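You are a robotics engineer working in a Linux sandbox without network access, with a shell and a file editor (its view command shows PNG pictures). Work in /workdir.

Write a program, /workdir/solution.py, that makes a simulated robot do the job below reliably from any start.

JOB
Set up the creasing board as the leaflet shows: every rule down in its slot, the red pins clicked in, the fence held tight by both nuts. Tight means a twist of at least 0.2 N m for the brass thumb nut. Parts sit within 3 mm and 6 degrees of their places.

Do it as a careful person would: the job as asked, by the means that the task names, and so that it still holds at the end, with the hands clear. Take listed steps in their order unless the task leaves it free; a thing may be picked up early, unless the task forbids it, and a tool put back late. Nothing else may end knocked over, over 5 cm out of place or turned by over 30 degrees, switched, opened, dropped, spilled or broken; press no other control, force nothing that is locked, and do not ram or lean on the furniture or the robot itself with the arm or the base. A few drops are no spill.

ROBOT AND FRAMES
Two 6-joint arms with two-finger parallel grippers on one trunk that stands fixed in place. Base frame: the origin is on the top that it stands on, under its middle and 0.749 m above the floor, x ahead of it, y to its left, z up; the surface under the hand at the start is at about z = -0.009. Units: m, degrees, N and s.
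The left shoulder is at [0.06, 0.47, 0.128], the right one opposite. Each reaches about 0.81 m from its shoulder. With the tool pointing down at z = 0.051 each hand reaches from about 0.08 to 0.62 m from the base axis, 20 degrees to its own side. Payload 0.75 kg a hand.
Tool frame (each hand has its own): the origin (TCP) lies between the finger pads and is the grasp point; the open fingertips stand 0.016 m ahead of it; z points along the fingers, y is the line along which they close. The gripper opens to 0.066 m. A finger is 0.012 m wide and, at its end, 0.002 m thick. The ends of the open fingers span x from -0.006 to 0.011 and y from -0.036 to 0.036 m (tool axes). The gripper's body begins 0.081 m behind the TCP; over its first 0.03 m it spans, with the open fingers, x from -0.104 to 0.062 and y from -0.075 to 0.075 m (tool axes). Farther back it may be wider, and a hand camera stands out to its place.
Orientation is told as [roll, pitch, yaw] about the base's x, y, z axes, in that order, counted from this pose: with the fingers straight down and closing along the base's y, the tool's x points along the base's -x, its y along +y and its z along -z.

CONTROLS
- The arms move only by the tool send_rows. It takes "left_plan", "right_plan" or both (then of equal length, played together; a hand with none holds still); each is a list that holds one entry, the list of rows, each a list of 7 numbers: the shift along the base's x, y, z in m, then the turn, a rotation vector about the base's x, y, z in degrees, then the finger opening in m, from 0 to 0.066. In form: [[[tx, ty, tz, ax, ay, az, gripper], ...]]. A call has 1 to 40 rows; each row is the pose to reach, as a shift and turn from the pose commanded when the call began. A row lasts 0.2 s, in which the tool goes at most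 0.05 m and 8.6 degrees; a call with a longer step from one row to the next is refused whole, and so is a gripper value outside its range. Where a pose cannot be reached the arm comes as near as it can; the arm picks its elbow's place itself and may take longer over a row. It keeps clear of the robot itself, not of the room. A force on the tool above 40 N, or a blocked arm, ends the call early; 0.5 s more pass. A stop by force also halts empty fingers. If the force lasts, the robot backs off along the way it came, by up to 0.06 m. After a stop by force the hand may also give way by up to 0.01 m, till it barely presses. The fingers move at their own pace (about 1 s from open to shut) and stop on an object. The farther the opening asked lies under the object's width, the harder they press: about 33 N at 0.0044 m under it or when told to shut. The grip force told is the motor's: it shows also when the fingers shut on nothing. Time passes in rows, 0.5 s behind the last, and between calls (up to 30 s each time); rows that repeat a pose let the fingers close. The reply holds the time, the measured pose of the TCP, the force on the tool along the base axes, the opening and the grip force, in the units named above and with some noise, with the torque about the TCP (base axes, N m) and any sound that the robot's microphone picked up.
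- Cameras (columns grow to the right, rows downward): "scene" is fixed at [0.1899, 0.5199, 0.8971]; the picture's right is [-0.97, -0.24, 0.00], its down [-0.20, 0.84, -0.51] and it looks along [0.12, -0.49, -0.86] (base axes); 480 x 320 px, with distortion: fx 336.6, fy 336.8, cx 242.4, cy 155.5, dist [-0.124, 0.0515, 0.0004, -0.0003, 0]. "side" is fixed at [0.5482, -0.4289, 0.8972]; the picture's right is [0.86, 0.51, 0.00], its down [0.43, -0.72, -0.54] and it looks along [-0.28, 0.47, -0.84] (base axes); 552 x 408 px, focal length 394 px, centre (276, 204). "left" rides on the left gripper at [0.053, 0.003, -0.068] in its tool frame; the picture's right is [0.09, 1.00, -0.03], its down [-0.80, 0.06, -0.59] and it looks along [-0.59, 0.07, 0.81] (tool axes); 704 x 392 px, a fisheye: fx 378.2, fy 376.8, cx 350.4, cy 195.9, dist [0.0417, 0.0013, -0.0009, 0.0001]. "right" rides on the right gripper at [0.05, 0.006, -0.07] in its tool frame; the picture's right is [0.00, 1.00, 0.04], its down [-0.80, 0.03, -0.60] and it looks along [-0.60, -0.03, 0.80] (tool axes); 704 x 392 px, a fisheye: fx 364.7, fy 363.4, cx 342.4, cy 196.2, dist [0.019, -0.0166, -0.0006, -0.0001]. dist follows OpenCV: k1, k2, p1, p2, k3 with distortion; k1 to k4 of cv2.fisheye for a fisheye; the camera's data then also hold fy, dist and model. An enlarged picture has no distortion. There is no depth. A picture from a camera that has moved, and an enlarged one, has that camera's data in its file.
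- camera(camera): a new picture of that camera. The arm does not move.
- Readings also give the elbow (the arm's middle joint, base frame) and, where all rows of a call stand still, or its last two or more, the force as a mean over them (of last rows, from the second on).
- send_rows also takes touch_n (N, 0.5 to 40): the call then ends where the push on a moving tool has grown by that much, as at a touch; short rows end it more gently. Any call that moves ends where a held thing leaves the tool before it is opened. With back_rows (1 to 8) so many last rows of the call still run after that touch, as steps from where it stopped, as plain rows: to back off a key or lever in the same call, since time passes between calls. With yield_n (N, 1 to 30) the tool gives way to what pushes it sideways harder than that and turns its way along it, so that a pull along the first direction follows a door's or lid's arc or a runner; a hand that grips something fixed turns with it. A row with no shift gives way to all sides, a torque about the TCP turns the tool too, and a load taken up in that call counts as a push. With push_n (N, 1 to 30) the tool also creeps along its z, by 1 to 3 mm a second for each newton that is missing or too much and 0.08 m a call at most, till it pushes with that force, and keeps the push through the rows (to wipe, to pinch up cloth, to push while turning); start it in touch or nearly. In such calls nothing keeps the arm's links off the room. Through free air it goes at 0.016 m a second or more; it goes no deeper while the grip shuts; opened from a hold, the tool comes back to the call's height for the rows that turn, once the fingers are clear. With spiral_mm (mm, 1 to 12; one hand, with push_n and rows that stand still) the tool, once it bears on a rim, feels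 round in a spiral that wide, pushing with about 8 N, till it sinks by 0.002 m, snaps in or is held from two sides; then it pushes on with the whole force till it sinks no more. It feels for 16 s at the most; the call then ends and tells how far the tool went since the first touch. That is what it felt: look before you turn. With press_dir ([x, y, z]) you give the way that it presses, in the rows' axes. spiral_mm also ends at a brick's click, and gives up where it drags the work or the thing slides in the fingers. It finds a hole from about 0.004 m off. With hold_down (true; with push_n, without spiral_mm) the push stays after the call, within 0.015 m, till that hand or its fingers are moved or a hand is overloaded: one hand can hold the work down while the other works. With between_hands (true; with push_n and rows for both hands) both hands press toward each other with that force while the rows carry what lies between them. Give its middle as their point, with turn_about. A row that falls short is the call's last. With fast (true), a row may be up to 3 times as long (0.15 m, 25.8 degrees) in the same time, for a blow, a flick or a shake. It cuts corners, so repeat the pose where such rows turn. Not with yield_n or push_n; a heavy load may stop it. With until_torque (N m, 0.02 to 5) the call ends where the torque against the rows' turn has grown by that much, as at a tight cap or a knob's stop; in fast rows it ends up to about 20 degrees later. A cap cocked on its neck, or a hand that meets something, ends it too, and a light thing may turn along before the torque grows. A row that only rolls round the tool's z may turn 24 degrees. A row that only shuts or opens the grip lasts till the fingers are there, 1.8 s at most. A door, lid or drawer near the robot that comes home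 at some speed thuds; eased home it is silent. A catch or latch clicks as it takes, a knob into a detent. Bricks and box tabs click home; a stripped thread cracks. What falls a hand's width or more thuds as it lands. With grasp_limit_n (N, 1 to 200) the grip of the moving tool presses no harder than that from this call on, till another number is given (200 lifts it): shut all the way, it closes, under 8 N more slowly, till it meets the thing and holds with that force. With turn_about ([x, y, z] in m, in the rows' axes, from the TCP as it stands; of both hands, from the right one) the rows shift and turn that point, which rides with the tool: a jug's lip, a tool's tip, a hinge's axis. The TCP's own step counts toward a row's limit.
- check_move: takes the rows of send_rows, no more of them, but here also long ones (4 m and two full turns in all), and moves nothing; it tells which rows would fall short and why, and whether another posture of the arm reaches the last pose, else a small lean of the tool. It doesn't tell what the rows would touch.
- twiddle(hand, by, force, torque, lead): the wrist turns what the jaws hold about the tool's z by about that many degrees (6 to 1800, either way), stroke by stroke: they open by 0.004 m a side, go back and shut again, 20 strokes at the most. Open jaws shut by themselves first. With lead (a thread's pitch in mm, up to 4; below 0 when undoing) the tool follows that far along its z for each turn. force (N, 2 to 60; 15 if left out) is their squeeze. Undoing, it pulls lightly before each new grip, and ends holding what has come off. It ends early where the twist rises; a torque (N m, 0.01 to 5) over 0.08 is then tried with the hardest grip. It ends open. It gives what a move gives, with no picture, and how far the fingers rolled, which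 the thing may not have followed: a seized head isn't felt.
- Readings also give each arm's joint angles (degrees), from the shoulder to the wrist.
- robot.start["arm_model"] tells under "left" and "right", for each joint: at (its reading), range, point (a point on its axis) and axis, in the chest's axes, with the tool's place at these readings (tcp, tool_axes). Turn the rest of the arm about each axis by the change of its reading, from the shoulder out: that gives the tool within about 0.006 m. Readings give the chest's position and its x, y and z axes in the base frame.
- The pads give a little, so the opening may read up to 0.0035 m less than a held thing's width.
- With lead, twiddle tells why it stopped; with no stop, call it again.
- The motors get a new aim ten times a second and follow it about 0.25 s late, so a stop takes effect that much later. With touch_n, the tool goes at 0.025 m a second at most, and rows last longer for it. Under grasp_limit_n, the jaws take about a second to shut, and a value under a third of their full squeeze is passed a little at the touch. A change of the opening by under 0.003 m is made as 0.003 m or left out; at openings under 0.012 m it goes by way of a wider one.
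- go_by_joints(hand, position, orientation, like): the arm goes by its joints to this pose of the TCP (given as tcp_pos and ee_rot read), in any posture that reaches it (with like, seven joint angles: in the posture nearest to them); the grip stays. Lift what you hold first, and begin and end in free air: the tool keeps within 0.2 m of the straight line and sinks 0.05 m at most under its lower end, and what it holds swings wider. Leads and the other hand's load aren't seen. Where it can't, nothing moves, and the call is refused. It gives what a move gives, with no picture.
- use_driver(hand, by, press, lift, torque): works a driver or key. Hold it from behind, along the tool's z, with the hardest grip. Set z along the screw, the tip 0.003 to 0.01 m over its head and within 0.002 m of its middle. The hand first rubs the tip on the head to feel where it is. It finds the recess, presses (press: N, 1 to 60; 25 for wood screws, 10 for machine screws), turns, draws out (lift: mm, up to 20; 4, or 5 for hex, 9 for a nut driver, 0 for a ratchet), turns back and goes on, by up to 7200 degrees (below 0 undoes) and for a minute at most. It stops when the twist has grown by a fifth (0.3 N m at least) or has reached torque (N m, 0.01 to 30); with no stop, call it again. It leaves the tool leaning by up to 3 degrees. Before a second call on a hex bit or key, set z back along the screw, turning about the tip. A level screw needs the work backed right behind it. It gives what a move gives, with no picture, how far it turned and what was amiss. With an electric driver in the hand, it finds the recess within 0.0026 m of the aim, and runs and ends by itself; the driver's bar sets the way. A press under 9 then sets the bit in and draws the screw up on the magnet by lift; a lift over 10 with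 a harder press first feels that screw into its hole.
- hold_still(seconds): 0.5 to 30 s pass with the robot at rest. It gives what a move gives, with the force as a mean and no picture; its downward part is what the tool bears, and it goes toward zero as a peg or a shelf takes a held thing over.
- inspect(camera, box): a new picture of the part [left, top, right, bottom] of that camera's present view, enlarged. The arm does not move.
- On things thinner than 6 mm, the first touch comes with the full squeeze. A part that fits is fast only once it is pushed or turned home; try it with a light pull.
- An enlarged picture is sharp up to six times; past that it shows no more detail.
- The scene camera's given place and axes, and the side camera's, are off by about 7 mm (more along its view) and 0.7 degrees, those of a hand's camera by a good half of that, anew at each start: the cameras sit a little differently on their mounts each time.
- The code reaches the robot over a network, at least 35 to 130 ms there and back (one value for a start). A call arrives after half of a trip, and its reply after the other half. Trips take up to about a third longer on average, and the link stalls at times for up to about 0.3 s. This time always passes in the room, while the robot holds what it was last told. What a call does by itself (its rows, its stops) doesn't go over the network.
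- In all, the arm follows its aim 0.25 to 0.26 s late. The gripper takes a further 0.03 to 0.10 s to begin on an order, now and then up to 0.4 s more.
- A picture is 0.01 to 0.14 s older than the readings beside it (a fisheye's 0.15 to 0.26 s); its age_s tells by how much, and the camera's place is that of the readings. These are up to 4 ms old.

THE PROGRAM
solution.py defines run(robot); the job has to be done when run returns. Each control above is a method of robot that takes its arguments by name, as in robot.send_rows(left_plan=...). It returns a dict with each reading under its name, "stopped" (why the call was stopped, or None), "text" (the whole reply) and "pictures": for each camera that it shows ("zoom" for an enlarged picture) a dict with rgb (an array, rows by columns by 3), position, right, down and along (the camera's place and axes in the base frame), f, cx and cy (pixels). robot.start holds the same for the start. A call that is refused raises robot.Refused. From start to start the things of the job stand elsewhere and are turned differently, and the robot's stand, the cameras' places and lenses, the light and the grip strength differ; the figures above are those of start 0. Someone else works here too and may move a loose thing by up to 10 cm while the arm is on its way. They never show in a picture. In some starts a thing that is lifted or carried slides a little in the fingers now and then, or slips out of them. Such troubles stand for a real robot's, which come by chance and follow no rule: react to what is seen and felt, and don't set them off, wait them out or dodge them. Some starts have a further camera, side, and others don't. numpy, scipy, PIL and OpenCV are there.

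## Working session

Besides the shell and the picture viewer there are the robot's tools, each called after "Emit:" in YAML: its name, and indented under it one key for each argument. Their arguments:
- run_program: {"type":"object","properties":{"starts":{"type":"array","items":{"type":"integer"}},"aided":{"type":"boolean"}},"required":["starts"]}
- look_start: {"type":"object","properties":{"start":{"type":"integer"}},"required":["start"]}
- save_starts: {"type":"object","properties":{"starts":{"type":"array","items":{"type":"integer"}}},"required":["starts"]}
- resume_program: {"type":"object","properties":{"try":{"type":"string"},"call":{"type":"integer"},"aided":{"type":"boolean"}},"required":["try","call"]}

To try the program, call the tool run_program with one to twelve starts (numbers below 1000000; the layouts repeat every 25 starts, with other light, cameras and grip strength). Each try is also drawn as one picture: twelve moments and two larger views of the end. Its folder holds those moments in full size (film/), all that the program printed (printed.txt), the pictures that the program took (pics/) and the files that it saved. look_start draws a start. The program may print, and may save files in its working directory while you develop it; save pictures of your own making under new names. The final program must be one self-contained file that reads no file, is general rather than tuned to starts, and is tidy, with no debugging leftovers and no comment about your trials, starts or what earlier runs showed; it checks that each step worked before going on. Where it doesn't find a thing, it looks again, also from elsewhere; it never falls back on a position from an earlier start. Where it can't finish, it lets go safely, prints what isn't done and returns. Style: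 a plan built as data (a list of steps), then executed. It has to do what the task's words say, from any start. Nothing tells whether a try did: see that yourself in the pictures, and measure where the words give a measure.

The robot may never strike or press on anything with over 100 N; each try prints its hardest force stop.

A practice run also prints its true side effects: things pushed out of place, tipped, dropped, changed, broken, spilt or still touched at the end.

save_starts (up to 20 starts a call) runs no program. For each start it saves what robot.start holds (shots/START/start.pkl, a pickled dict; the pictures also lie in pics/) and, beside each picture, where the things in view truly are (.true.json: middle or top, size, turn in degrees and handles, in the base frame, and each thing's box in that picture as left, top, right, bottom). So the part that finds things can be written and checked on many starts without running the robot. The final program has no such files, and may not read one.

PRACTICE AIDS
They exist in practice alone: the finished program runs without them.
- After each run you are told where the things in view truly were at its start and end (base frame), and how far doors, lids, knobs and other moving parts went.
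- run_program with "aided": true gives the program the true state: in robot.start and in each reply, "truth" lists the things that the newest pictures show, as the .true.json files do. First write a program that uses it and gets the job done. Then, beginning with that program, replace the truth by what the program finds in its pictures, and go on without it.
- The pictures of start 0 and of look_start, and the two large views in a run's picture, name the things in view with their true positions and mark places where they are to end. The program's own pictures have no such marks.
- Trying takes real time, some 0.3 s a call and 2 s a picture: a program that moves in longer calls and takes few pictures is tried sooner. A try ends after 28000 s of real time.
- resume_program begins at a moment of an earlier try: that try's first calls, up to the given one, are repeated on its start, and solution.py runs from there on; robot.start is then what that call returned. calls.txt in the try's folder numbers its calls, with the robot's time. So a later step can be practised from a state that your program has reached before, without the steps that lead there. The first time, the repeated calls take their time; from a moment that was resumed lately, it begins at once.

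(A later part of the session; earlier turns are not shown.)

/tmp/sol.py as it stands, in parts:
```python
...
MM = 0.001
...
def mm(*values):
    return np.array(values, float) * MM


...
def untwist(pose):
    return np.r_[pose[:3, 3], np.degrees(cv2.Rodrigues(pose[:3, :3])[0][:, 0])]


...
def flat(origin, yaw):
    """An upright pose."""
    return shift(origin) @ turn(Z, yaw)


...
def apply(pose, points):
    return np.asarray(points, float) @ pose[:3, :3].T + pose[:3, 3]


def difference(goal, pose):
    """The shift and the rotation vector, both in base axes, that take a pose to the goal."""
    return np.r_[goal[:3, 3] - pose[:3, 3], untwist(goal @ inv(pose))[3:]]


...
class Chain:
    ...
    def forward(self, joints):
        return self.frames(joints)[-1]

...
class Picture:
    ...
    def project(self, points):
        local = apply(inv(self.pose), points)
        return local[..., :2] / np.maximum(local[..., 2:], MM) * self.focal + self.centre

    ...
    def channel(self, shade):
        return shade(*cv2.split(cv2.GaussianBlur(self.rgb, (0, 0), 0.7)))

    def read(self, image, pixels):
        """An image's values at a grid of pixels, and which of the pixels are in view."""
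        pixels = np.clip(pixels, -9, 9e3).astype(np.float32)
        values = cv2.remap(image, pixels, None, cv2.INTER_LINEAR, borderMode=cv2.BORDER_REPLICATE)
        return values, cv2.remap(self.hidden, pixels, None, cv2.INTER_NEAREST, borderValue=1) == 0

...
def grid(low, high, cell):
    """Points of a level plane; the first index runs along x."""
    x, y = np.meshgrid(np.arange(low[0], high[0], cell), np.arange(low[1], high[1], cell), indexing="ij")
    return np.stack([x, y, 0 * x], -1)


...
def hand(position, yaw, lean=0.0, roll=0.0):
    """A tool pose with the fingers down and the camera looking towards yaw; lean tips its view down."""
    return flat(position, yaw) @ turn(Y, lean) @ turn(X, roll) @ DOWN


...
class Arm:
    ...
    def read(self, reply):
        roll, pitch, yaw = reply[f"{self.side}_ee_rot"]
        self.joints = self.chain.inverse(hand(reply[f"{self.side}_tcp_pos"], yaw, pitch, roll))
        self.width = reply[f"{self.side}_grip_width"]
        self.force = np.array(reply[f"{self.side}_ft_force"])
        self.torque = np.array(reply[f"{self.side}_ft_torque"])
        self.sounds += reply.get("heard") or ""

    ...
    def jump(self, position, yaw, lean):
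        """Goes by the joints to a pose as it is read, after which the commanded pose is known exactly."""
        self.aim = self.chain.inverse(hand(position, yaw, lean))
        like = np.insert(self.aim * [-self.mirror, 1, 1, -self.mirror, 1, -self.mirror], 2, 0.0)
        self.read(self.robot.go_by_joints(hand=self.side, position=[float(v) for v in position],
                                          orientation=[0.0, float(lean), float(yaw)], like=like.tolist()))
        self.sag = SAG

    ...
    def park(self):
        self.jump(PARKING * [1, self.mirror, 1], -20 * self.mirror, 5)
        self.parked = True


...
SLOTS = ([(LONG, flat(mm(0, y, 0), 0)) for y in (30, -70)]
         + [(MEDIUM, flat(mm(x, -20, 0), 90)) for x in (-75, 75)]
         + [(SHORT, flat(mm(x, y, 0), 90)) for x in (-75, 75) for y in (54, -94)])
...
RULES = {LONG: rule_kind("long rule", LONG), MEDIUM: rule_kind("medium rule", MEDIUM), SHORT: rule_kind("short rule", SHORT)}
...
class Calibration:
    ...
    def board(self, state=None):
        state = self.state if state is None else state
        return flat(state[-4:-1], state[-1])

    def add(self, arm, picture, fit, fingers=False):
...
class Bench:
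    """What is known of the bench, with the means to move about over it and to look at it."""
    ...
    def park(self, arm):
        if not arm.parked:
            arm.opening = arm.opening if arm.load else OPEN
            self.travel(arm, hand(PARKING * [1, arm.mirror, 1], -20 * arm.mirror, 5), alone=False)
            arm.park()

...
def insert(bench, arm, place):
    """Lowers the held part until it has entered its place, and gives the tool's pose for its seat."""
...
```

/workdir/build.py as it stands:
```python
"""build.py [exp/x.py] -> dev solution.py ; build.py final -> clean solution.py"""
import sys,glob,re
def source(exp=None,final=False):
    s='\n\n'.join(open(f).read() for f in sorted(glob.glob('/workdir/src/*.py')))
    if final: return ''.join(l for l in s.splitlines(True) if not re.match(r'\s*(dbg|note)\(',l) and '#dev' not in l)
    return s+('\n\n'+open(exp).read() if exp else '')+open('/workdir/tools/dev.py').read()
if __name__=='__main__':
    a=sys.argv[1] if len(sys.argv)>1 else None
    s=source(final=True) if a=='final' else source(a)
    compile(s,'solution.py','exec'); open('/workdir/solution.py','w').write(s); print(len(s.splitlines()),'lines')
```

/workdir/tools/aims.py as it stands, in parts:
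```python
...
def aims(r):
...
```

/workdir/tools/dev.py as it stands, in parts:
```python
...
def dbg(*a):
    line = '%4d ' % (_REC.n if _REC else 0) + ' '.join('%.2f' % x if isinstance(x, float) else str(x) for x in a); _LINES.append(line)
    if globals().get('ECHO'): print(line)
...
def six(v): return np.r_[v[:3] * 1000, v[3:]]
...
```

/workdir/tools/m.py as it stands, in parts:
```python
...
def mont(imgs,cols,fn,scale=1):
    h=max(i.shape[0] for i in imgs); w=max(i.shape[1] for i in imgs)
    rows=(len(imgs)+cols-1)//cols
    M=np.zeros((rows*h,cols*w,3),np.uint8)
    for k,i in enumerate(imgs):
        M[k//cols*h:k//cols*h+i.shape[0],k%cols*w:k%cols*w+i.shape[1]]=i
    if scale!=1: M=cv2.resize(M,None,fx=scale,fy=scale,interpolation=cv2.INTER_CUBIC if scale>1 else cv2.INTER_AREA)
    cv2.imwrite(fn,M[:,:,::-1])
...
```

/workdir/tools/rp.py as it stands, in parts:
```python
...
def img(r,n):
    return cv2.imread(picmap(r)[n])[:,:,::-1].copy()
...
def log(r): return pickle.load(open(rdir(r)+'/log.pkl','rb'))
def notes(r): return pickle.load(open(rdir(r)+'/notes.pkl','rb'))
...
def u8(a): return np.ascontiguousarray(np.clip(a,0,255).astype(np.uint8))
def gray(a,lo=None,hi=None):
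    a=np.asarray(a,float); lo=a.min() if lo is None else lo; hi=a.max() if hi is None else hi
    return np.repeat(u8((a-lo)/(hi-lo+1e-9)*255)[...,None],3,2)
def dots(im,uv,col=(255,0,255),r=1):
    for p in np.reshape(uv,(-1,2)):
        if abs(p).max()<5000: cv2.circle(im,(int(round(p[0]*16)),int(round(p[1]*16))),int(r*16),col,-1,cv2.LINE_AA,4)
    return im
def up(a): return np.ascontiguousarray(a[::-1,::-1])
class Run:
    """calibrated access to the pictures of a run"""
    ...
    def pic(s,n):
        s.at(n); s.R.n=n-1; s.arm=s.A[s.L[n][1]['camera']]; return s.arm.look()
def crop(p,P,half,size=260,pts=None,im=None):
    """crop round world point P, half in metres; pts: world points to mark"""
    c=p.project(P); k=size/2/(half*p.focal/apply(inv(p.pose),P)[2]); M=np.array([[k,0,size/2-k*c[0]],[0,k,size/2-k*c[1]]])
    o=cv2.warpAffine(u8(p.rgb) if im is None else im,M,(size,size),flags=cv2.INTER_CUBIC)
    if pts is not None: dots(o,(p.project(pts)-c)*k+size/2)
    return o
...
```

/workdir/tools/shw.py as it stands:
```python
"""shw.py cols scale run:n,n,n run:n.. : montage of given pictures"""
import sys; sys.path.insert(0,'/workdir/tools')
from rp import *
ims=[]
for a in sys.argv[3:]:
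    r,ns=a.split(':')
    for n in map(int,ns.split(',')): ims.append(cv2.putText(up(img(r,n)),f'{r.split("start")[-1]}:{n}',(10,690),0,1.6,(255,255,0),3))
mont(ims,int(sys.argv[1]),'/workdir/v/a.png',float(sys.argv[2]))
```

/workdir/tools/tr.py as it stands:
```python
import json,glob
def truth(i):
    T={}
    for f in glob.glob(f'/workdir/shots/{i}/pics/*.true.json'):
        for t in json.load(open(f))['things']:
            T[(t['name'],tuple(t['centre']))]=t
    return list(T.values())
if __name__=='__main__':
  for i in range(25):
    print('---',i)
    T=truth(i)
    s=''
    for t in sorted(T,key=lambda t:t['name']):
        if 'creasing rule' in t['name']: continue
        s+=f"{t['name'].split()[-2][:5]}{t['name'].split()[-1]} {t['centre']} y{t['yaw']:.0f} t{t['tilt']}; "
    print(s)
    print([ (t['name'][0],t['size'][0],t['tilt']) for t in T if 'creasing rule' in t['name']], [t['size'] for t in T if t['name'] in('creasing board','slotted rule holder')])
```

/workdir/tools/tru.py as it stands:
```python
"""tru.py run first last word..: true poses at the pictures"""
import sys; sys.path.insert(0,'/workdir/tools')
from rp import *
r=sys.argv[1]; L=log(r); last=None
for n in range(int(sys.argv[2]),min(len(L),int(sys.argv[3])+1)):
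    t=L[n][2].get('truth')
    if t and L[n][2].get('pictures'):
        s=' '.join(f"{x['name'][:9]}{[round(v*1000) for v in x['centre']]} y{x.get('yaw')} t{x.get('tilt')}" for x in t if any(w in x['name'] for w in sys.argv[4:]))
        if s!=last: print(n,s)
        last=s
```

View /workdir/v/a.png

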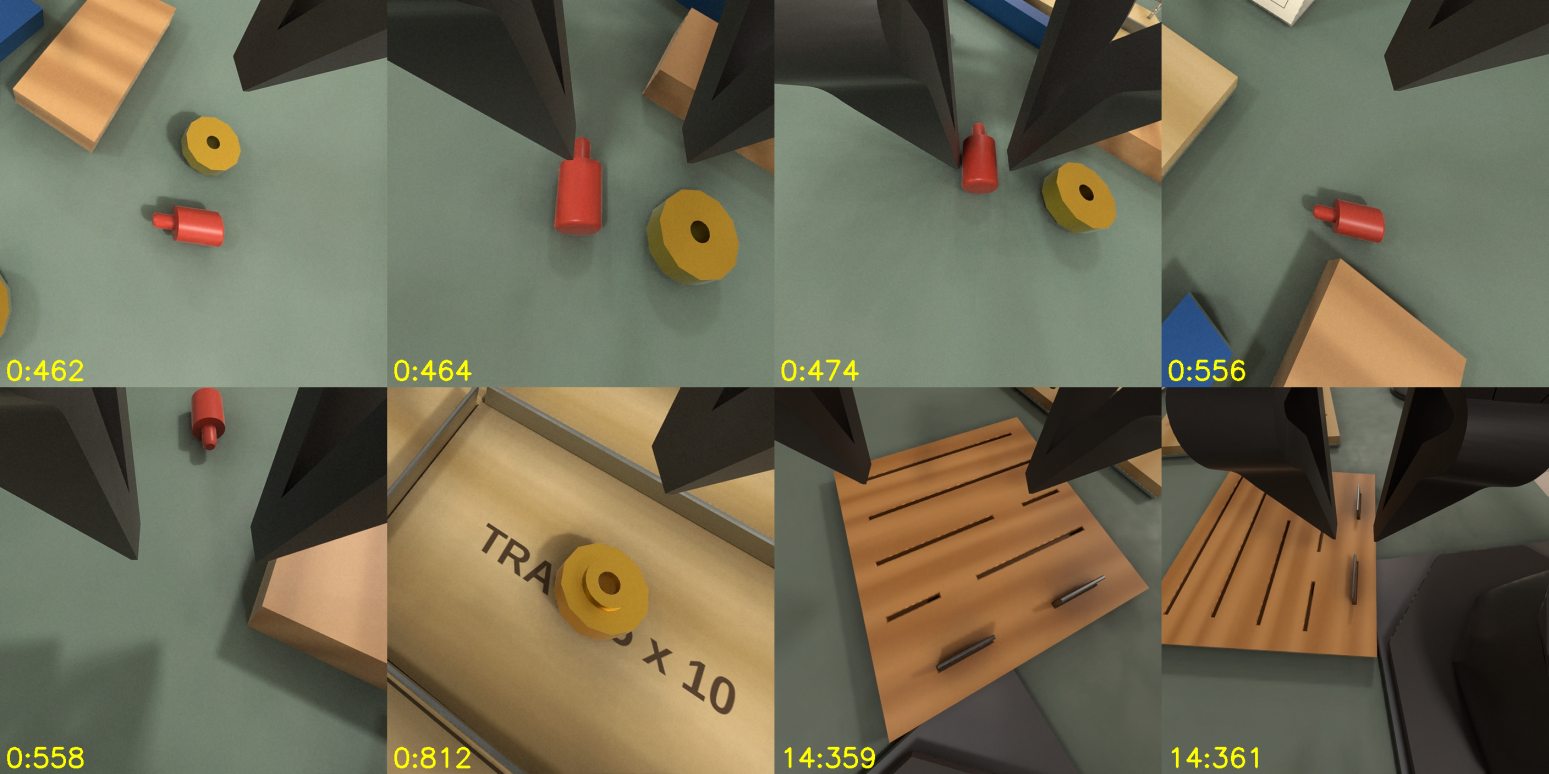

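```bash
cd /workdir && python3 tools/tru.py 020_start0 789 900 thumb | cut -c1-150; cat > /tmp/a.py <<'E'
import sys; sys.path.insert(0,'/workdir/tools')
from rp import *
from tr import truth
for i in range(25):
    T=truth(i); T=T.values() if isinstance(T,dict) else T
    T=[x for t in T for x in (t if isinstance(t,list) else [t])]
    print(i,[(t['name'][:5],t['tilt'],round(t['centre'][2]*1000)) for t in T if 'thumb' in t['name'] or 'side pin' in t['name'] or 'fence' in t['name']])
R=Run('020_start0'); ims=[]
for n in (810,812,816):
    p=R.pic(n); ims.append(up(crop(p,mm(335,-12.6,17),0.022,420)))
p=R.pic(474); ims.append(up(cv2.resize(u8(p.rgb)[230:450,50:270],(420,420),interpolation=cv2.INTER_CUBIC)))
ims.append(cv2.resize(up(img('020_start0',829)),(420,420)));ims.append(cv2.resize(up(img('020_start0',878)),(420,420)));ims.append(cv2.resize(up(img('020_start0',880)),(420,420)))
mont(ims,4,'/workdir/v/a.png',1)
E
python3 /tmp/a.py
```

```text
789 brass thu[452, -81, 39] y179.0 t0 brass thu[331, -54, 16] y-169.0 t0
802 brass thu[452, -81, 39] y179.0 t0 brass thu[339, -10, 16] y148.0 t180
829 brass thu[452, -81, 39] y179.0 t0 brass thu[461, 38, 81] y-139.0 t180
832 brass thu[452, -81, 39] y179.0 t0 brass thu[337, 10, 200] y-164.0 t173
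848 brass thu[452, -81, 39] y179.0 t0 brass thu[460, 39, 40] y131.0 t180
854 brass thu[452, -81, 39] y179.0 t0 brass thu[460, 39, 40] y-18.0 t180
876 brass thu[452, -81, 39] y179.0 t0 brass thu[460, 39, 40] y-47.0 t180
0 [('blue ', 0, 0), ('red s', 90, -2), ('brass', 0, -2), ('red s', 90, -2), ('brass', 0, -2)]
1 [('blue ', 0, 2), ('red s', 90, 0), ('brass', 0, 0), ('red s', 90, 0), ('brass', 0, 0)]
2 []
3 [('blue ', 0, 7), ('red s', 90, 5), ('brass', 0, 5), ('red s', 90, 5), ('brass', 0, 5)]
4 [('blue ', 0, 3), ('red s', 90, 1), ('brass', 0, 1), ('red s', 90, 1), ('brass', 0, 1)]
5 [('blue ', 0, 3), ('red s', 90, 1), ('brass', 0, 1), ('red s', 0, 17), ('brass', 0, 1)]
6 [('blue ', 0, 9), ('red s', 90, 7), ('brass', 0, 7), ('red s', 90, 7), ('brass', 0, 7)]
7 [('blue ', 0, 3), ('red s', 90, 1), ('brass', 0, 1), ('red s', 90, 1), ('brass', 0, 1)]
8 [('blue ', 0, 3), ('red s', 90, 1), ('brass', 0, 1), ('red s', 90, 1), ('brass', 0, 1)]
9 [('blue ', 0, 7), ('red s', 90, 5), ('brass', 0, 5), ('red s', 90, 5), ('brass', 0, 5)]
10 [('blue ', 0, 7), ('red s', 90, 5), ('brass', 0, 5), ('red s', 90, 5), ('brass', 0, 5)]
11 [('blue ', 0, 0), ('red s', 90, -2), ('brass', 0, -2), ('red s', 90, -2), ('brass', 0, -2)]
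12 [('blue ', 0, 8), ('red s', 90, 6), ('brass', 0, 6), ('red s', 90, 6), ('brass', 0, 6)]
13 [('blue ', 0, 1), ('red s', 90, -1), ('brass', 0, -1), ('red s', 90, -1), ('brass', 0, -1)]
14 []
15 [('blue ', 0, 0), ('red s', 90, -2), ('brass', 0, -2), ('red s', 90, -2), ('brass', 0, -2)]
16 [('blue ', 0, 8), ('red s', 90, 6), ('brass', 0, 6), ('red s', 90, 6), ('brass', 0, 6)]
17 [('blue ', 0, 0), ('red s', 90, -2), ('brass', 0, -2), ('red s', 90, -2), ('brass', 0, -2)]
18 [('blue ', 0, 1), ('red s', 90, -1), ('brass', 0, -1), ('red s', 90, -1), ('brass', 0, -1)]
19 [('blue ', 0, 5), ('red s', 90, 3), ('brass', 0, 3), ('red s', 0, 19), ('brass', 0, 3)]
20 [('blue ', 0, -1), ('red s', 90, -3), ('brass', 0, -3), ('red s', 90, -3), ('brass', 0, -3)]
21 [('blue ', 0, 4), ('red s', 90, 2), ('brass', 0, 2), ('red s', 90, 2), ('brass', 0, 2)]
22 [('blue ', 0, -1), ('red s', 90, -3), ('brass', 0, -3), ('red s', 0, 13), ('brass', 0, -3)]
23 [('blue ', 0, 9), ('red s', 90, 7), ('brass', 0, 7), ('red s', 90, 7), ('brass', 0, 7)]
24 [('blue ', 0, 9), ('red s', 90, 7), ('brass', 0, 7), ('red s', 90, 7), ('brass', 0, 7)]
```

View /workdir/v/a.png

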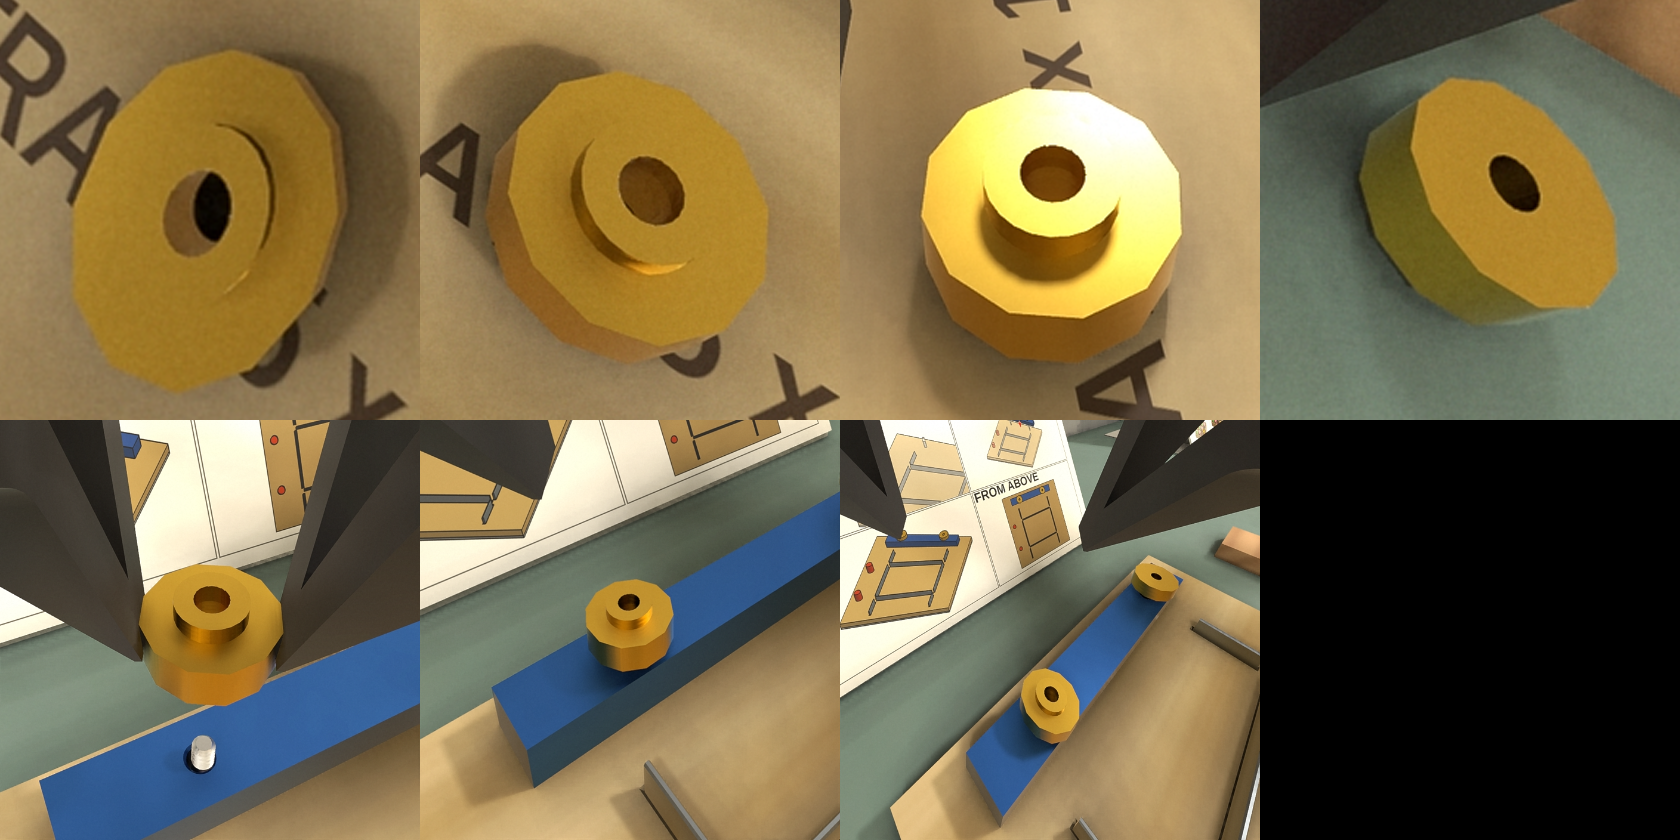

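```bash
cd /workdir
for s in 0 2 5 13 14 22; do echo == $s; awk '/STEP/{k=$3" "$4; st=0} /INSERT/{st=1; ins=$NF} / examine/{ if (st) printf "%s %s | ins %s | ", $1,k,ins; if (st) {$1="";$2="";$3=""; print}}' runs/020_start$s/dbg.txt | sed 's/  */ /g' | grep -v thumb | awk '{printf "%s\n",$0}' | cut -c1-100; done | column -c 200
```

```text
bash: column: command not found
```

```bash
cd /workdir && cat > /tmp/a.py <<'E'
import sys; sys.path.insert(0,'/workdir/tools')
from rp import *
ims=[]
for r in ('020_start0','020_start2','020_start22'):
    R=Run(r); seen=set()
    for n in R.N:
        if 'rule' in n.get('load','') and n['load'] not in seen:
            seen.add(n['load']); kind=[k for k in RULES.values() if k.name==n['load']][0]
            p=R.pic(n['n']); im=u8(p.rgb); dots(im,p.project(apply(n['pose'],kind.solids[0])),(0,255,0),1.5)
            c=int(p.project(n['pose'][:3,3])[0])
            ims.append(cv2.putText(up(im[:,c-100:c+100]),f"{r[9:]}:{n['n']}",(10,690),0,0.8,(255,255,0),2))
mont(ims,9,'/workdir/v/a.png',1.0)
E
python3 /tmp/a.py
```

```text
(no output)
```

View /workdir/v/a.png

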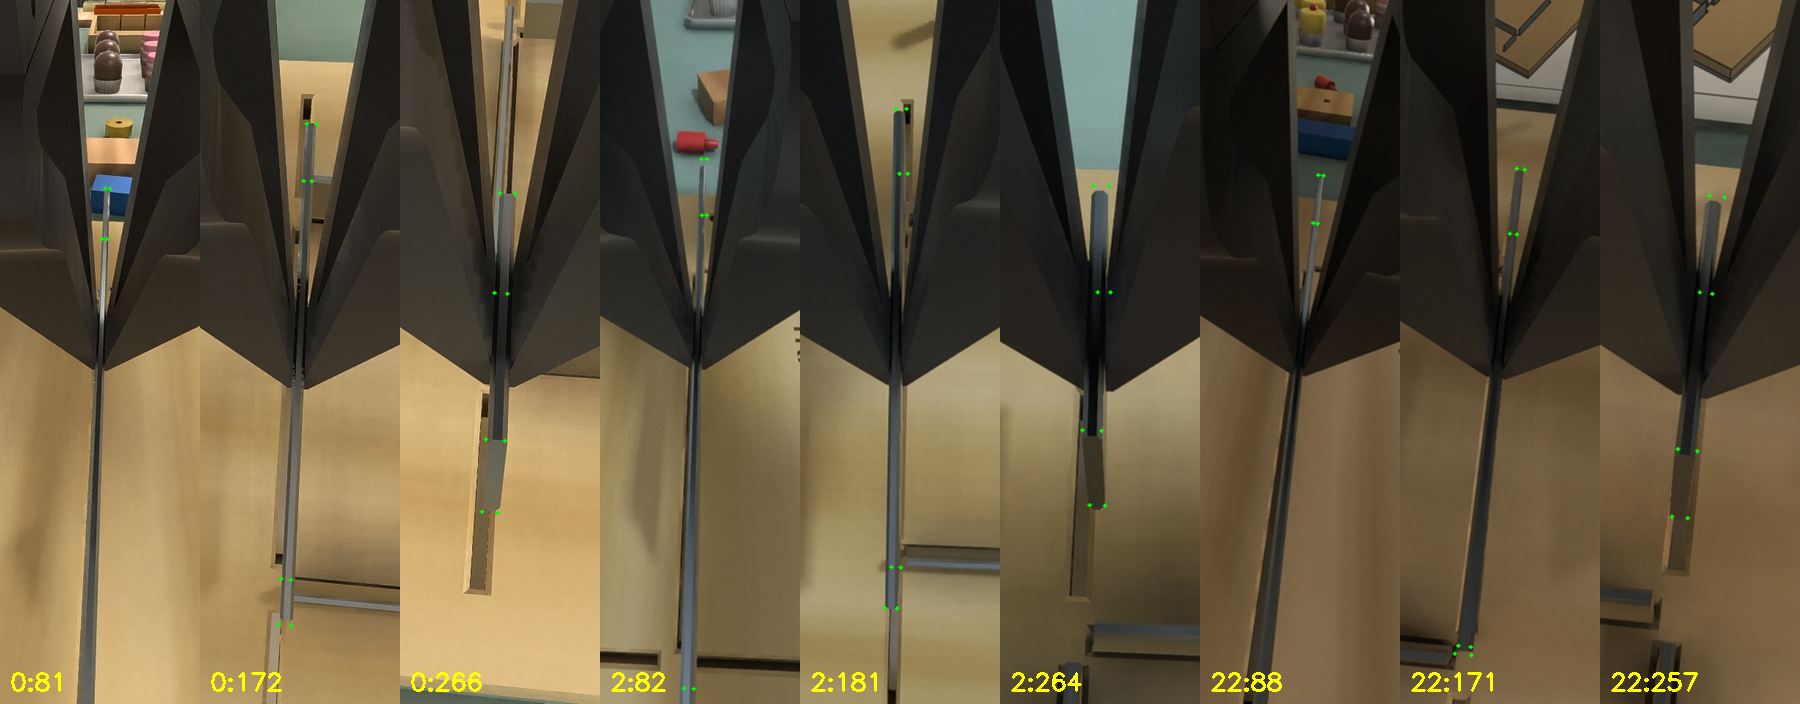

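```bash
cd /workdir && cat > /tmp/a.py <<'E'
import sys; sys.path.insert(0,'/workdir/tools')
from rp import *
import re
for s in (0,2,5,13,14,22):
    r=f'020_start{s}'; N=notes(r); out=[]; hold=[]
    B=[n for n in N if 'errors' in n][-1]['board']
    for n in N:
        if 'examine' in n:
            d=six(untwist(inv(n['pose'])@n['fit']))
            on=abs(apply(inv(B),n['pose'][:3,3])[:2]).max()<.13
            (out if on else hold).append(f"{n['examine'][:1]}{n['support']:.2f}/{d[2]:.1f}/{d[4]:.1f}")
    print(s,'holder',' '.join(hold)); print(s,'board ',' '.join(out))
    L=log(r); T={}
    for l in L:
        for t in l[2].get('truth',[]):
            if 'side pin' in t['name'] and t['tilt']<30 and t['centre'][2]<.03: T[round(t['centre'][0],2),round(t['centre'][1],2)]=t['tilt']
    print('   pins',T)
E
python3 /tmp/a.py; python3 tools/shw.py 4 0.55 020_start0:$(grep "examine long" runs/020_start0/dbg.txt | awk '{printf "%s%d,%d",(NR>1?",":""),$1-2,$1}')
```

```text
0 holder l0.60/0.6/0.0 l0.81/-1.5/0.1 m0.65/0.2/0.0 m0.62/-0.3/0.0 s0.74/-0.1/-0.0 s0.71/0.0/0.0 s0.69/-0.5/-0.0 s0.64/-0.6/0.0
0 board  l0.84/-2.0/0.1 l0.49/0.1/-2.4 m0.54/-4.3/-0.9 m0.63/-0.9/0.0 s0.60/-0.7/0.1 s0.42/-0.9/-0.1 s0.72/0.2/0.1 s0.46/-0.4/0.1 r0.62/0.6/0.2 r0.52/-0.2/0.4 f0.74/-1.0/0.2 t0.96/4.8/0.1 t0.75/1.5/-0.2
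   pins {(0.38, 0.1): 0, (0.3, 0.1): 0}
2 holder l0.72/-0.5/-0.0 l0.64/-0.7/0.0 m0.74/0.7/-0.0 m0.65/0.2/0.0 s0.81/-0.0/-0.0 s0.73/0.0/-0.0 s0.77/-0.6/0.0 s0.65/-0.3/-0.0
2 board  l0.80/-1.0/0.2 l0.59/-3.7/0.3 m0.80/-1.0/0.5 m0.71/-5.4/-0.1 s0.56/-1.4/0.1 s0.76/-1.8/0.3 s0.76/-0.1/-0.2 s0.65/-5.5/0.3 r0.67/-0.5/-0.2 r0.49/0.5/0.4 f0.77/-0.9/-0.3 t0.77/1.6/0.4 t0.94/6.1/0.4
   pins {(0.45, -0.07): 0, (0.37, -0.08): 0}
5 holder l0.59/0.2/0.0 l0.53/0.6/0.1 m0.71/-0.0/0.0 m0.50/0.7/0.1 s0.60/-0.5/-0.0 s0.69/-0.2/0.0 s0.77/-0.1/-0.0 s0.50/-0.0/0.0
5 board  l0.33/4.1/0.6 l0.43/-0.6/-0.4 m0.54/-0.9/0.2 m0.66/-2.1/-0.3 s0.60/-1.6/0.2 s0.70/-1.0/-0.4 s0.70/0.1/-0.3 s0.56/-4.2/0.2 r0.57/-0.5/-0.0 r0.69/-0.6/0.2 f0.79/-0.4/-0.3 t0.88/0.4/-0.0
   pins {(0.38, -0.26): 1, (0.4, -0.08): 0, (0.43, -0.01): 0, (0.43, -0.0): 5}
13 holder l0.46/-0.3/-0.0 l0.43/-0.7/-0.0 m0.55/-0.3/0.0 m0.65/-0.9/0.0 s0.62/-0.2/-0.0 s0.58/0.2/-0.0 s0.73/-0.4/-0.0 s0.65/-0.5/0.0
13 board  l0.34/-1.4/-0.5 l0.60/-5.1/-0.0 m0.60/2.7/-0.2 m0.65/2.6/-0.2 s0.76/-0.8/0.2 s0.71/-0.7/0.3 s0.62/-1.7/0.3 s0.80/-1.5/-0.5 r0.56/-0.1/0.7 r0.49/0.6/-0.1 f0.73/-0.3/-0.1 t0.93/4.0/-0.2 t0.84/-0.5/0.5
   pins {(0.34, 0.02): 0, (0.26, 0.01): 0}
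14 holder l0.59/0.7/-0.0 l0.48/-0.7/0.0 m0.51/-0.6/-0.0 m0.68/0.3/0.1 s0.76/0.5/0.0 s0.42/0.1/0.0 s0.67/1.1/-0.0 s0.78/-0.3/-0.0
14 board  l0.59/-1.3/0.1 l0.49/-1.7/-0.6 m0.35/-1.9/0.2 m0.40/-0.6/0.3 s0.48/-0.5/-0.0 s0.71/-1.7/0.1 s0.48/-1.0/0.0 r0.49/-0.6/0.6 r0.48/0.4/-0.2 t0.73/-1.2/0.4 t0.97/4.0/-0.4
   pins {(0.32, 0.16): 0, (0.24, 0.16): 0, (0.32, 0.15): 0, (0.24, 0.15): 0, (0.32, 0.14): 0}
22 holder l0.49/-0.7/0.1 l0.47/-0.9/0.0 m0.56/-0.7/0.0 m0.59/-0.7/0.0 s0.81/-0.8/-0.0 s0.65/-0.2/0.0 s0.62/-0.3/0.0 s0.59/-0.6/-0.0
22 board  l0.49/-1.5/-0.5 l0.70/-5.7/0.1 m0.55/-1.1/0.2 m0.68/2.2/-0.6 s0.56/-1.3/0.0 s0.88/-0.8/-0.3 s0.75/-2.4/-0.4 s0.79/-1.1/-0.0 r0.53/-0.4/-0.1 r0.61/-0.3/0.7 f0.29/-2.6/0.2
   pins {(0.42, -0.18): 1, (0.34, 0.22): 0, (0.26, 0.21): 0}
```

View /workdir/v/a.png

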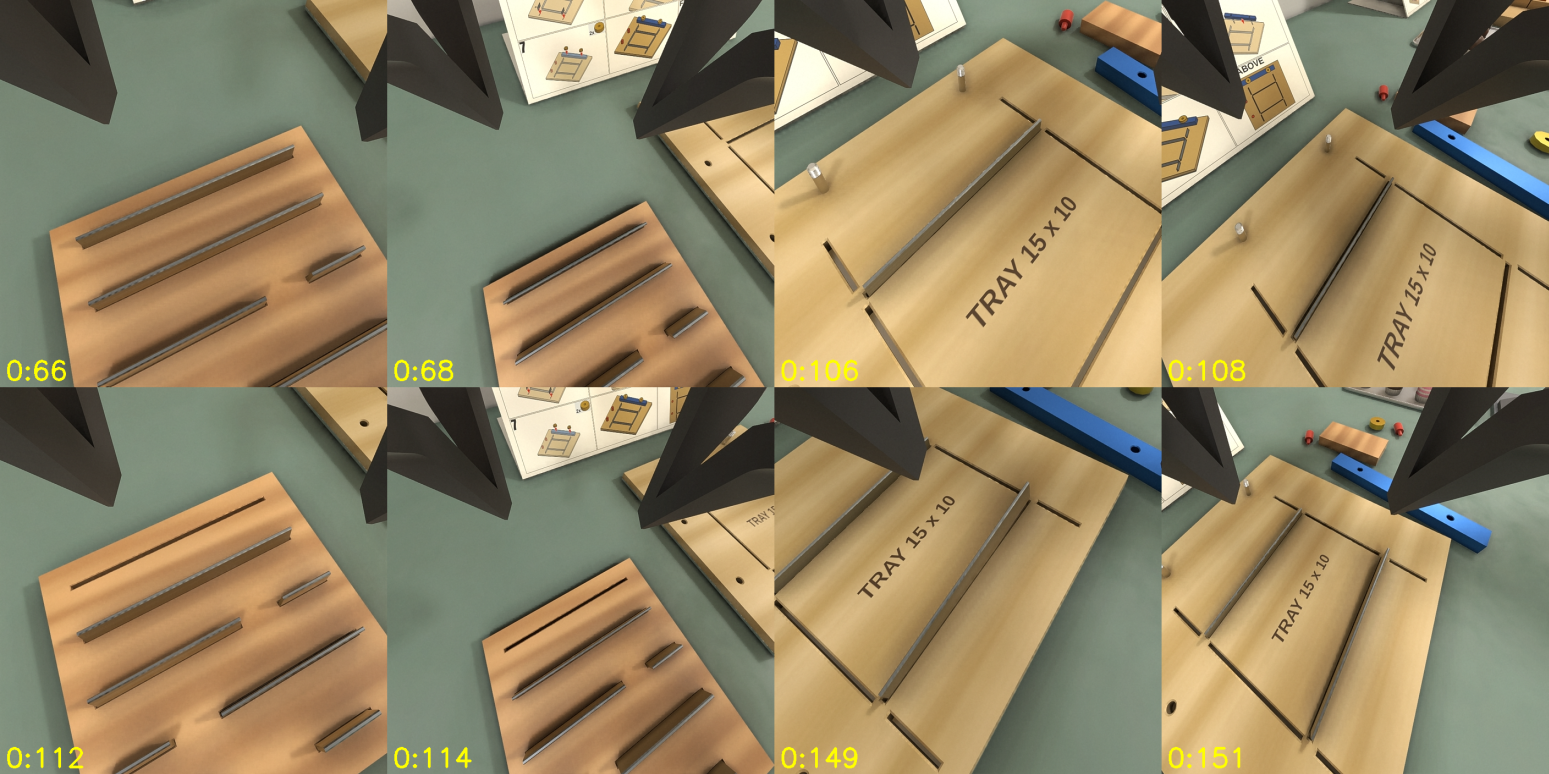

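```bash
cd /workdir && cat > /tmp/a.py <<'E'
import sys; sys.path.insert(0,'/workdir/tools')
from rp import *
def crest(pictures, kind, pose):
    half = kind.rims[0][0, 0]
    images=[]
    for p in pictures:
        im=p.channel(steeliness); v,seen=p.read(im,p.project(apply(pose,grid((-half,-.015),(half,.015),.002))))
        images.append(im-np.median(v[seen]))
    def greyness(points):
        px=apply(pose,points).reshape(len(points),-1,3)
        return np.min([np.multiply(*p.read(im,p.project(px))) for p,im in zip(pictures,images)],0).reshape(points.shape[:-1])
    y,z1,z2,t=np.meshgrid(np.arange(-3,3.1,.33),*[np.arange(8,27,.75)]*2,np.linspace(.08,.92,24),indexing='ij')
    pts=np.stack([(2*t-1)*half,y*MM,(z1+(z2-z1)*t)*MM],-1)
    sc=greyness(pts).mean(-1); i=np.unravel_index(sc.argmax(),sc.shape)
    return sc.max(),y[i][0],z1[i][0]-12,z2[i][0]-12,images
ims=[]
for s in (0,2,5,13,14,22):
    R=Run(f'020_start{s}'); out=[]; hold=[]; emp=[]
    done=[]
    for n in R.N:
        if 'rule' in n.get('examine',''):
            kind=[k for k in RULES.values() if k.name==n['examine']][0]
            ps=[R.pic(n['n']-2),R.pic(n['n'])]
            c=crest(ps,kind,n['pose'])
            on=abs(apply(inv(R.board),n['pose'][:3,3])[:2]).max()<.13
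            (out if on else hold).append(f"{n['examine'][:1]}{c[0]:.0f}/{c[1]:.1f}/{c[2]:.1f},{c[3]:.1f}")
            if on and len(out)==1:
                ims.append(up(gray(c[4][0],0,40)))
                for L,sl in SLOTS[2:6]:
                    try: c=crest(ps,RULES[L],R.board@sl); emp.append(f"{c[0]:.0f}")
                    except Exception: pass
    print(s,'holder',' '.join(hold)); print(s,'board ',' '.join(out),'empty',emp)
mont(ims,3,'/workdir/v/a.png',0.6)
E
python3 /tmp/a.py 2>&1 | grep -v -i warn
```

```text
  return _methods._mean(a, axis=axis, dtype=dtype,
  ret = ret.dtype.type(ret / rcount)
0 holder l28/1.6/-1.0,-1.8 l25/1.0/-0.2,-2.5 m27/1.0/-0.2,-1.8 m26/-0.4/-1.0,-2.5 s27/-0.0/-1.0,-0.2 s29/-0.0/-1.0,-0.2 s28/0.6/-1.0,-1.8 s29/-0.7/-1.8,-2.5
0 board  l21/-0.4/-1.0,-3.2 l19/-0.0/-1.8,10.2 m21/-0.7/-1.0,-1.0 m22/0.6/-0.2,-1.0 s22/-0.4/-0.2,-0.2 s24/-0.0/-0.2,-1.0 s24/-0.0/-1.0,-0.2 s23/-0.4/-0.2,-0.2 empty ['-0', '-0', '2', 'nan']
2 holder l30/2.3/-1.0,-4.0 l28/1.6/-0.2,-0.2 m29/1.3/-0.2,-2.5 m28/1.3/-1.8,-3.2 s30/1.3/-0.2,-0.2 s30/1.3/-2.5,-1.8 s31/1.0/-1.0,-0.2 s34/1.3/0.5,0.5
2 board  l25/-0.0/-0.2,-0.2 l24/0.3/-1.8,-0.2 m27/-0.7/-1.8,-1.8 m27/-0.0/-1.8,-1.0 s28/-0.7/-1.8,-1.0 s28/0.6/-2.5,-2.5 s30/-0.0/-1.0,-1.0 s29/-0.4/-2.5,-1.8 empty ['0', '2', 'nan', '-1']
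5 holder l32/2.0/-3.2,-2.5 l29/1.3/-1.0,-2.5 m32/1.3/-1.8,-1.8 m30/1.3/-1.8,-1.8 s32/-0.7/-1.0,-1.0 s34/-0.0/-0.2,-0.2 s33/1.3/-1.0,-0.2 s33/1.3/0.5,0.5
5 board  l24/0.6/9.5,-1.8 l25/-0.0/-1.8,-1.8 m26/-0.7/-1.0,-1.8 m23/-0.0/-1.0,-1.8 s28/-0.0/-0.2,-0.2 s26/-0.4/-1.8,-1.0 s26/-0.0/-0.2,-0.2 s25/-0.4/-0.2,-1.0 empty ['0', '2', '0', 'nan']
13 holder l32/1.6/-1.8,-3.2 l30/1.3/-1.8,-0.2 m30/2.0/-1.8,-1.0 m31/-0.4/-1.0,-3.2 s31/-0.0/-0.2,-1.0 s34/-0.4/-0.2,-1.8 s34/1.0/-1.0,-2.5 s33/1.3/-1.0,-1.0
13 board  l19/-0.0/-0.2,-0.2 l19/-0.0/-0.2,0.5 m22/-0.0/-0.2,-1.0 m20/0.6/-1.8,-1.0 s24/-0.4/-0.2,-0.2 s24/-0.7/-0.2,-0.2 s23/-0.0/-0.2,-1.0 s22/0.3/-0.2,0.5 empty ['1', '-0', '0', '-0']
14 holder l34/2.0/-3.2,-3.2 l32/1.3/-1.0,-1.0 m34/1.6/-1.0,-0.2 m33/1.3/-1.0,-1.0 s34/1.3/-0.2,-1.0 s37/0.3/-1.8,-1.8 s35/1.6/-1.0,-0.2 s36/1.0/-0.2,-0.2
14 board  l23/-0.4/-1.0,0.5 l22/-0.0/-1.8,-1.0 m26/0.3/-0.2,-0.2 m24/0.3/-0.2,-0.2 s28/0.3/-1.0,-1.0 s27/-1.0/-2.5,-2.5 s26/-0.0/-1.0,-0.2 empty ['0', '1', '2', 'nan']
22 holder l30/1.6/-1.0,-2.5 l28/1.3/-0.2,-3.2 m30/1.3/-1.0,-2.5 m29/1.3/-1.0,-3.2 s31/1.6/-0.2,-0.2 s33/1.6/-0.2,-0.2 s32/-0.4/-1.8,-1.8 s33/1.6/-0.2,-0.2
22 board  l18/-0.0/-1.8,-1.8 l18/0.3/-1.8,-1.8 m22/-0.4/-0.2,-1.8 m21/-0.0/-1.8,-1.0 s23/-0.0/-1.0,-1.8 s23/0.3/-0.2,0.5 s23/-0.7/-1.0,-1.0 s23/-0.4/-1.0,-0.2 empty ['-0', '0', '1', 'nan']
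```

View /workdir/v/a.png

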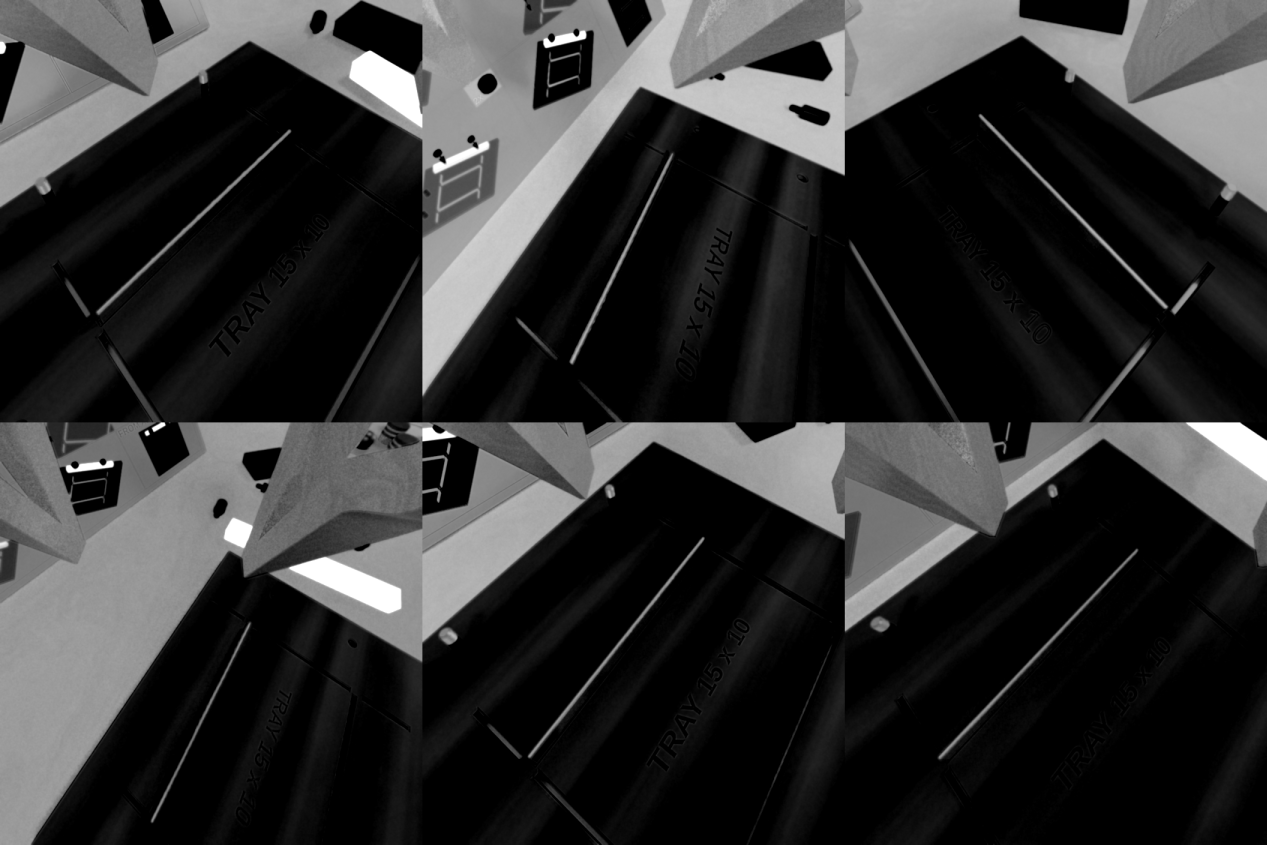

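```bash
cd /workdir && python3 tools/tru.py 020_start14 280 1100 "short" | sed 's/short cre//g' | cut -c1-170 | awk 'NR%2==1' | head -24; cat > exp/base.py <<'E'
def experiment(robot):
    bench=Bench(robot); arm=bench.arms[0]
    bench.arms[1].park(); s=arm.chain.shoulder
    arm.jump([s[0]+0.26,s[1],0.10],0,0); C=arm.chain.forward(arm.aim)
    for bearing in (0,-45,-90):
      for z in (0.01,0.04,0.08,0.12):
        out=[]
        for yaw,lean in ((0,0),(45,0),(90,0),(135,0),(170,0),(0,-20),(0,20),(90,20)):
            lo,hi=0.08,0.26
            for _ in range(5):
                r=(lo+hi)/2
                P=flat(s*[1,1,0],bearing)@hand([r,0,z],yaw,lean)
                rep=robot.check_move(left_plan=[[[*difference(P,C).tolist(),0.02]]]); t=rep['text']
                if "body" in t: lo=r; why=t
                else: hi=r
            out.append(round(hi*1000))
        dbg(bearing,z,out)
    dbg(why); dbg(t); dbg({k:v for k,v in rep.items() if k!='text'})
E
python3 build.py exp/base.py
```

```text
302 [359, -27, 11] y2.0 t0 [219, 396, 12] y-102.0 t0 [182, 382, 12] y79.0 t5 [167, 304, 12] y79.0 t5
385 [359, -27, 11] y2.0 t0 [212, -32, 11] y2.0 t0 [180, 383, 12] y79.0 t5 [207, 117, 54] y-177.0 t0
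620 [359, -27, 11] y2.0 t0 [212, -32, 11] y2.0 t3 [180, 383, 12] y79.0 t5 [207, 118, 11] y-178.0 t3
898 [337, -47, 16] y-6.0 t21 [192, -35, 11] y-5.0 t0 [180, 383, 12] y79.0 t5 [203, 115, 11] y176.0 t0
996 [337, -47, 16] y-5.0 t21 [192, -35, 11] y-4.0 t0 [180, 383, 12] y79.0 t5 [203, 115, 11] y176.0 t0
1633 lines
```

Emit:
run_program:
  starts: [14]

```text
start 14: the program ran to its end; ended at 54 s after 482 calls; force stops 0; side effects: none; picture: runs/023_start14/film.png
truly, at the start (base frame, m): 
truly, at the end (base frame, m): creasing board middle [0.303, 0.046, 0.015], turned -88.0 degrees; long creasing rule middle [0.313, 0.312, 0.012], turned 79.0 degrees; long creasing rule middle [0.279, 0.319, 0.012], turned 79.0 degrees; medium creasing rule middle [0.252, 0.355, 0.012], turned 79.0 degrees; medium creasing rule middle [0.207, 0.303, 0.012], turned 79.0 degrees; short creasing rule middle [0.234, 0.267, 0.012], turned 79.0 degrees; short creasing rule middle [0.224, 0.391, 0.012], turned -102.0 degrees; short creasing rule middle [0.187, 0.378, 0.012], turned 79.0 degrees; short creasing rule middle [0.172, 0.3, 0.012], turned 79.0 degrees; blue fence bar middle [0.107, -0.189, 0.002], turned 11.0 degrees; red side pin middle [0.335, -0.238, 0.0], turned -35.0 degrees; brass thumb nut middle [0.128, -0.316, 0.0], turned 53.0 degrees; red side pin middle [0.368, -0.324, 0.0], turned 128.0 degrees; brass thumb nut middle [0.151, -0.258, 0.0], turned -94.0 degrees; slotted rule holder middle [0.246, 0.326, 0.001], turned -101.0 degrees; pink layer cake middle [0.293, -0.441, 0.016], turned 79.0 degrees
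```

```bash
cd /workdir && grep -v "   !" runs/023_start14/dbg.txt | cut -c1-400
```

```text
  42 0 0.01 [164, 176, 187, 170, 164, 198, 119, 187]
  82 0 0.04 [136, 170, 170, 170, 142, 153, 125, 170]
 122 0 0.08 [125, 153, 153, 148, 125, 125, 125, 153]
 162 0 0.12 [86, 91, 103, 91, 86, 86, 86, 103]
 202 -45 0.01 [170, 176, 192, 181, 176, 204, 119, 192]
 242 -45 0.04 [136, 176, 176, 176, 164, 153, 125, 176]
 282 -45 0.08 [125, 159, 159, 153, 142, 125, 125, 164]
 322 -45 0.12 [86, 91, 103, 91, 86, 86, 86, 103]
 362 -90 0.01 [176, 204, 232, 238, 238, 221, 136, 221]
 402 -90 0.04 [148, 187, 215, 221, 221, 187, 142, 209]
 442 -90 0.08 [136, 170, 192, 198, 192, 142, 142, 192]
 482 -90 0.12 [86, 97, 108, 108, 108, 97, 91, 119]
 482 left hand would fall short: row 1 (row 1: the arm would meet the robot's body; short by 0.052 m and 3.0 degrees; another posture of the arm reaches the last pose)
 482 every row is in reach
 482 {'stopped': None, 'every row is in reach': '', 'pictures': {}}
 482 cpu 0.59
```

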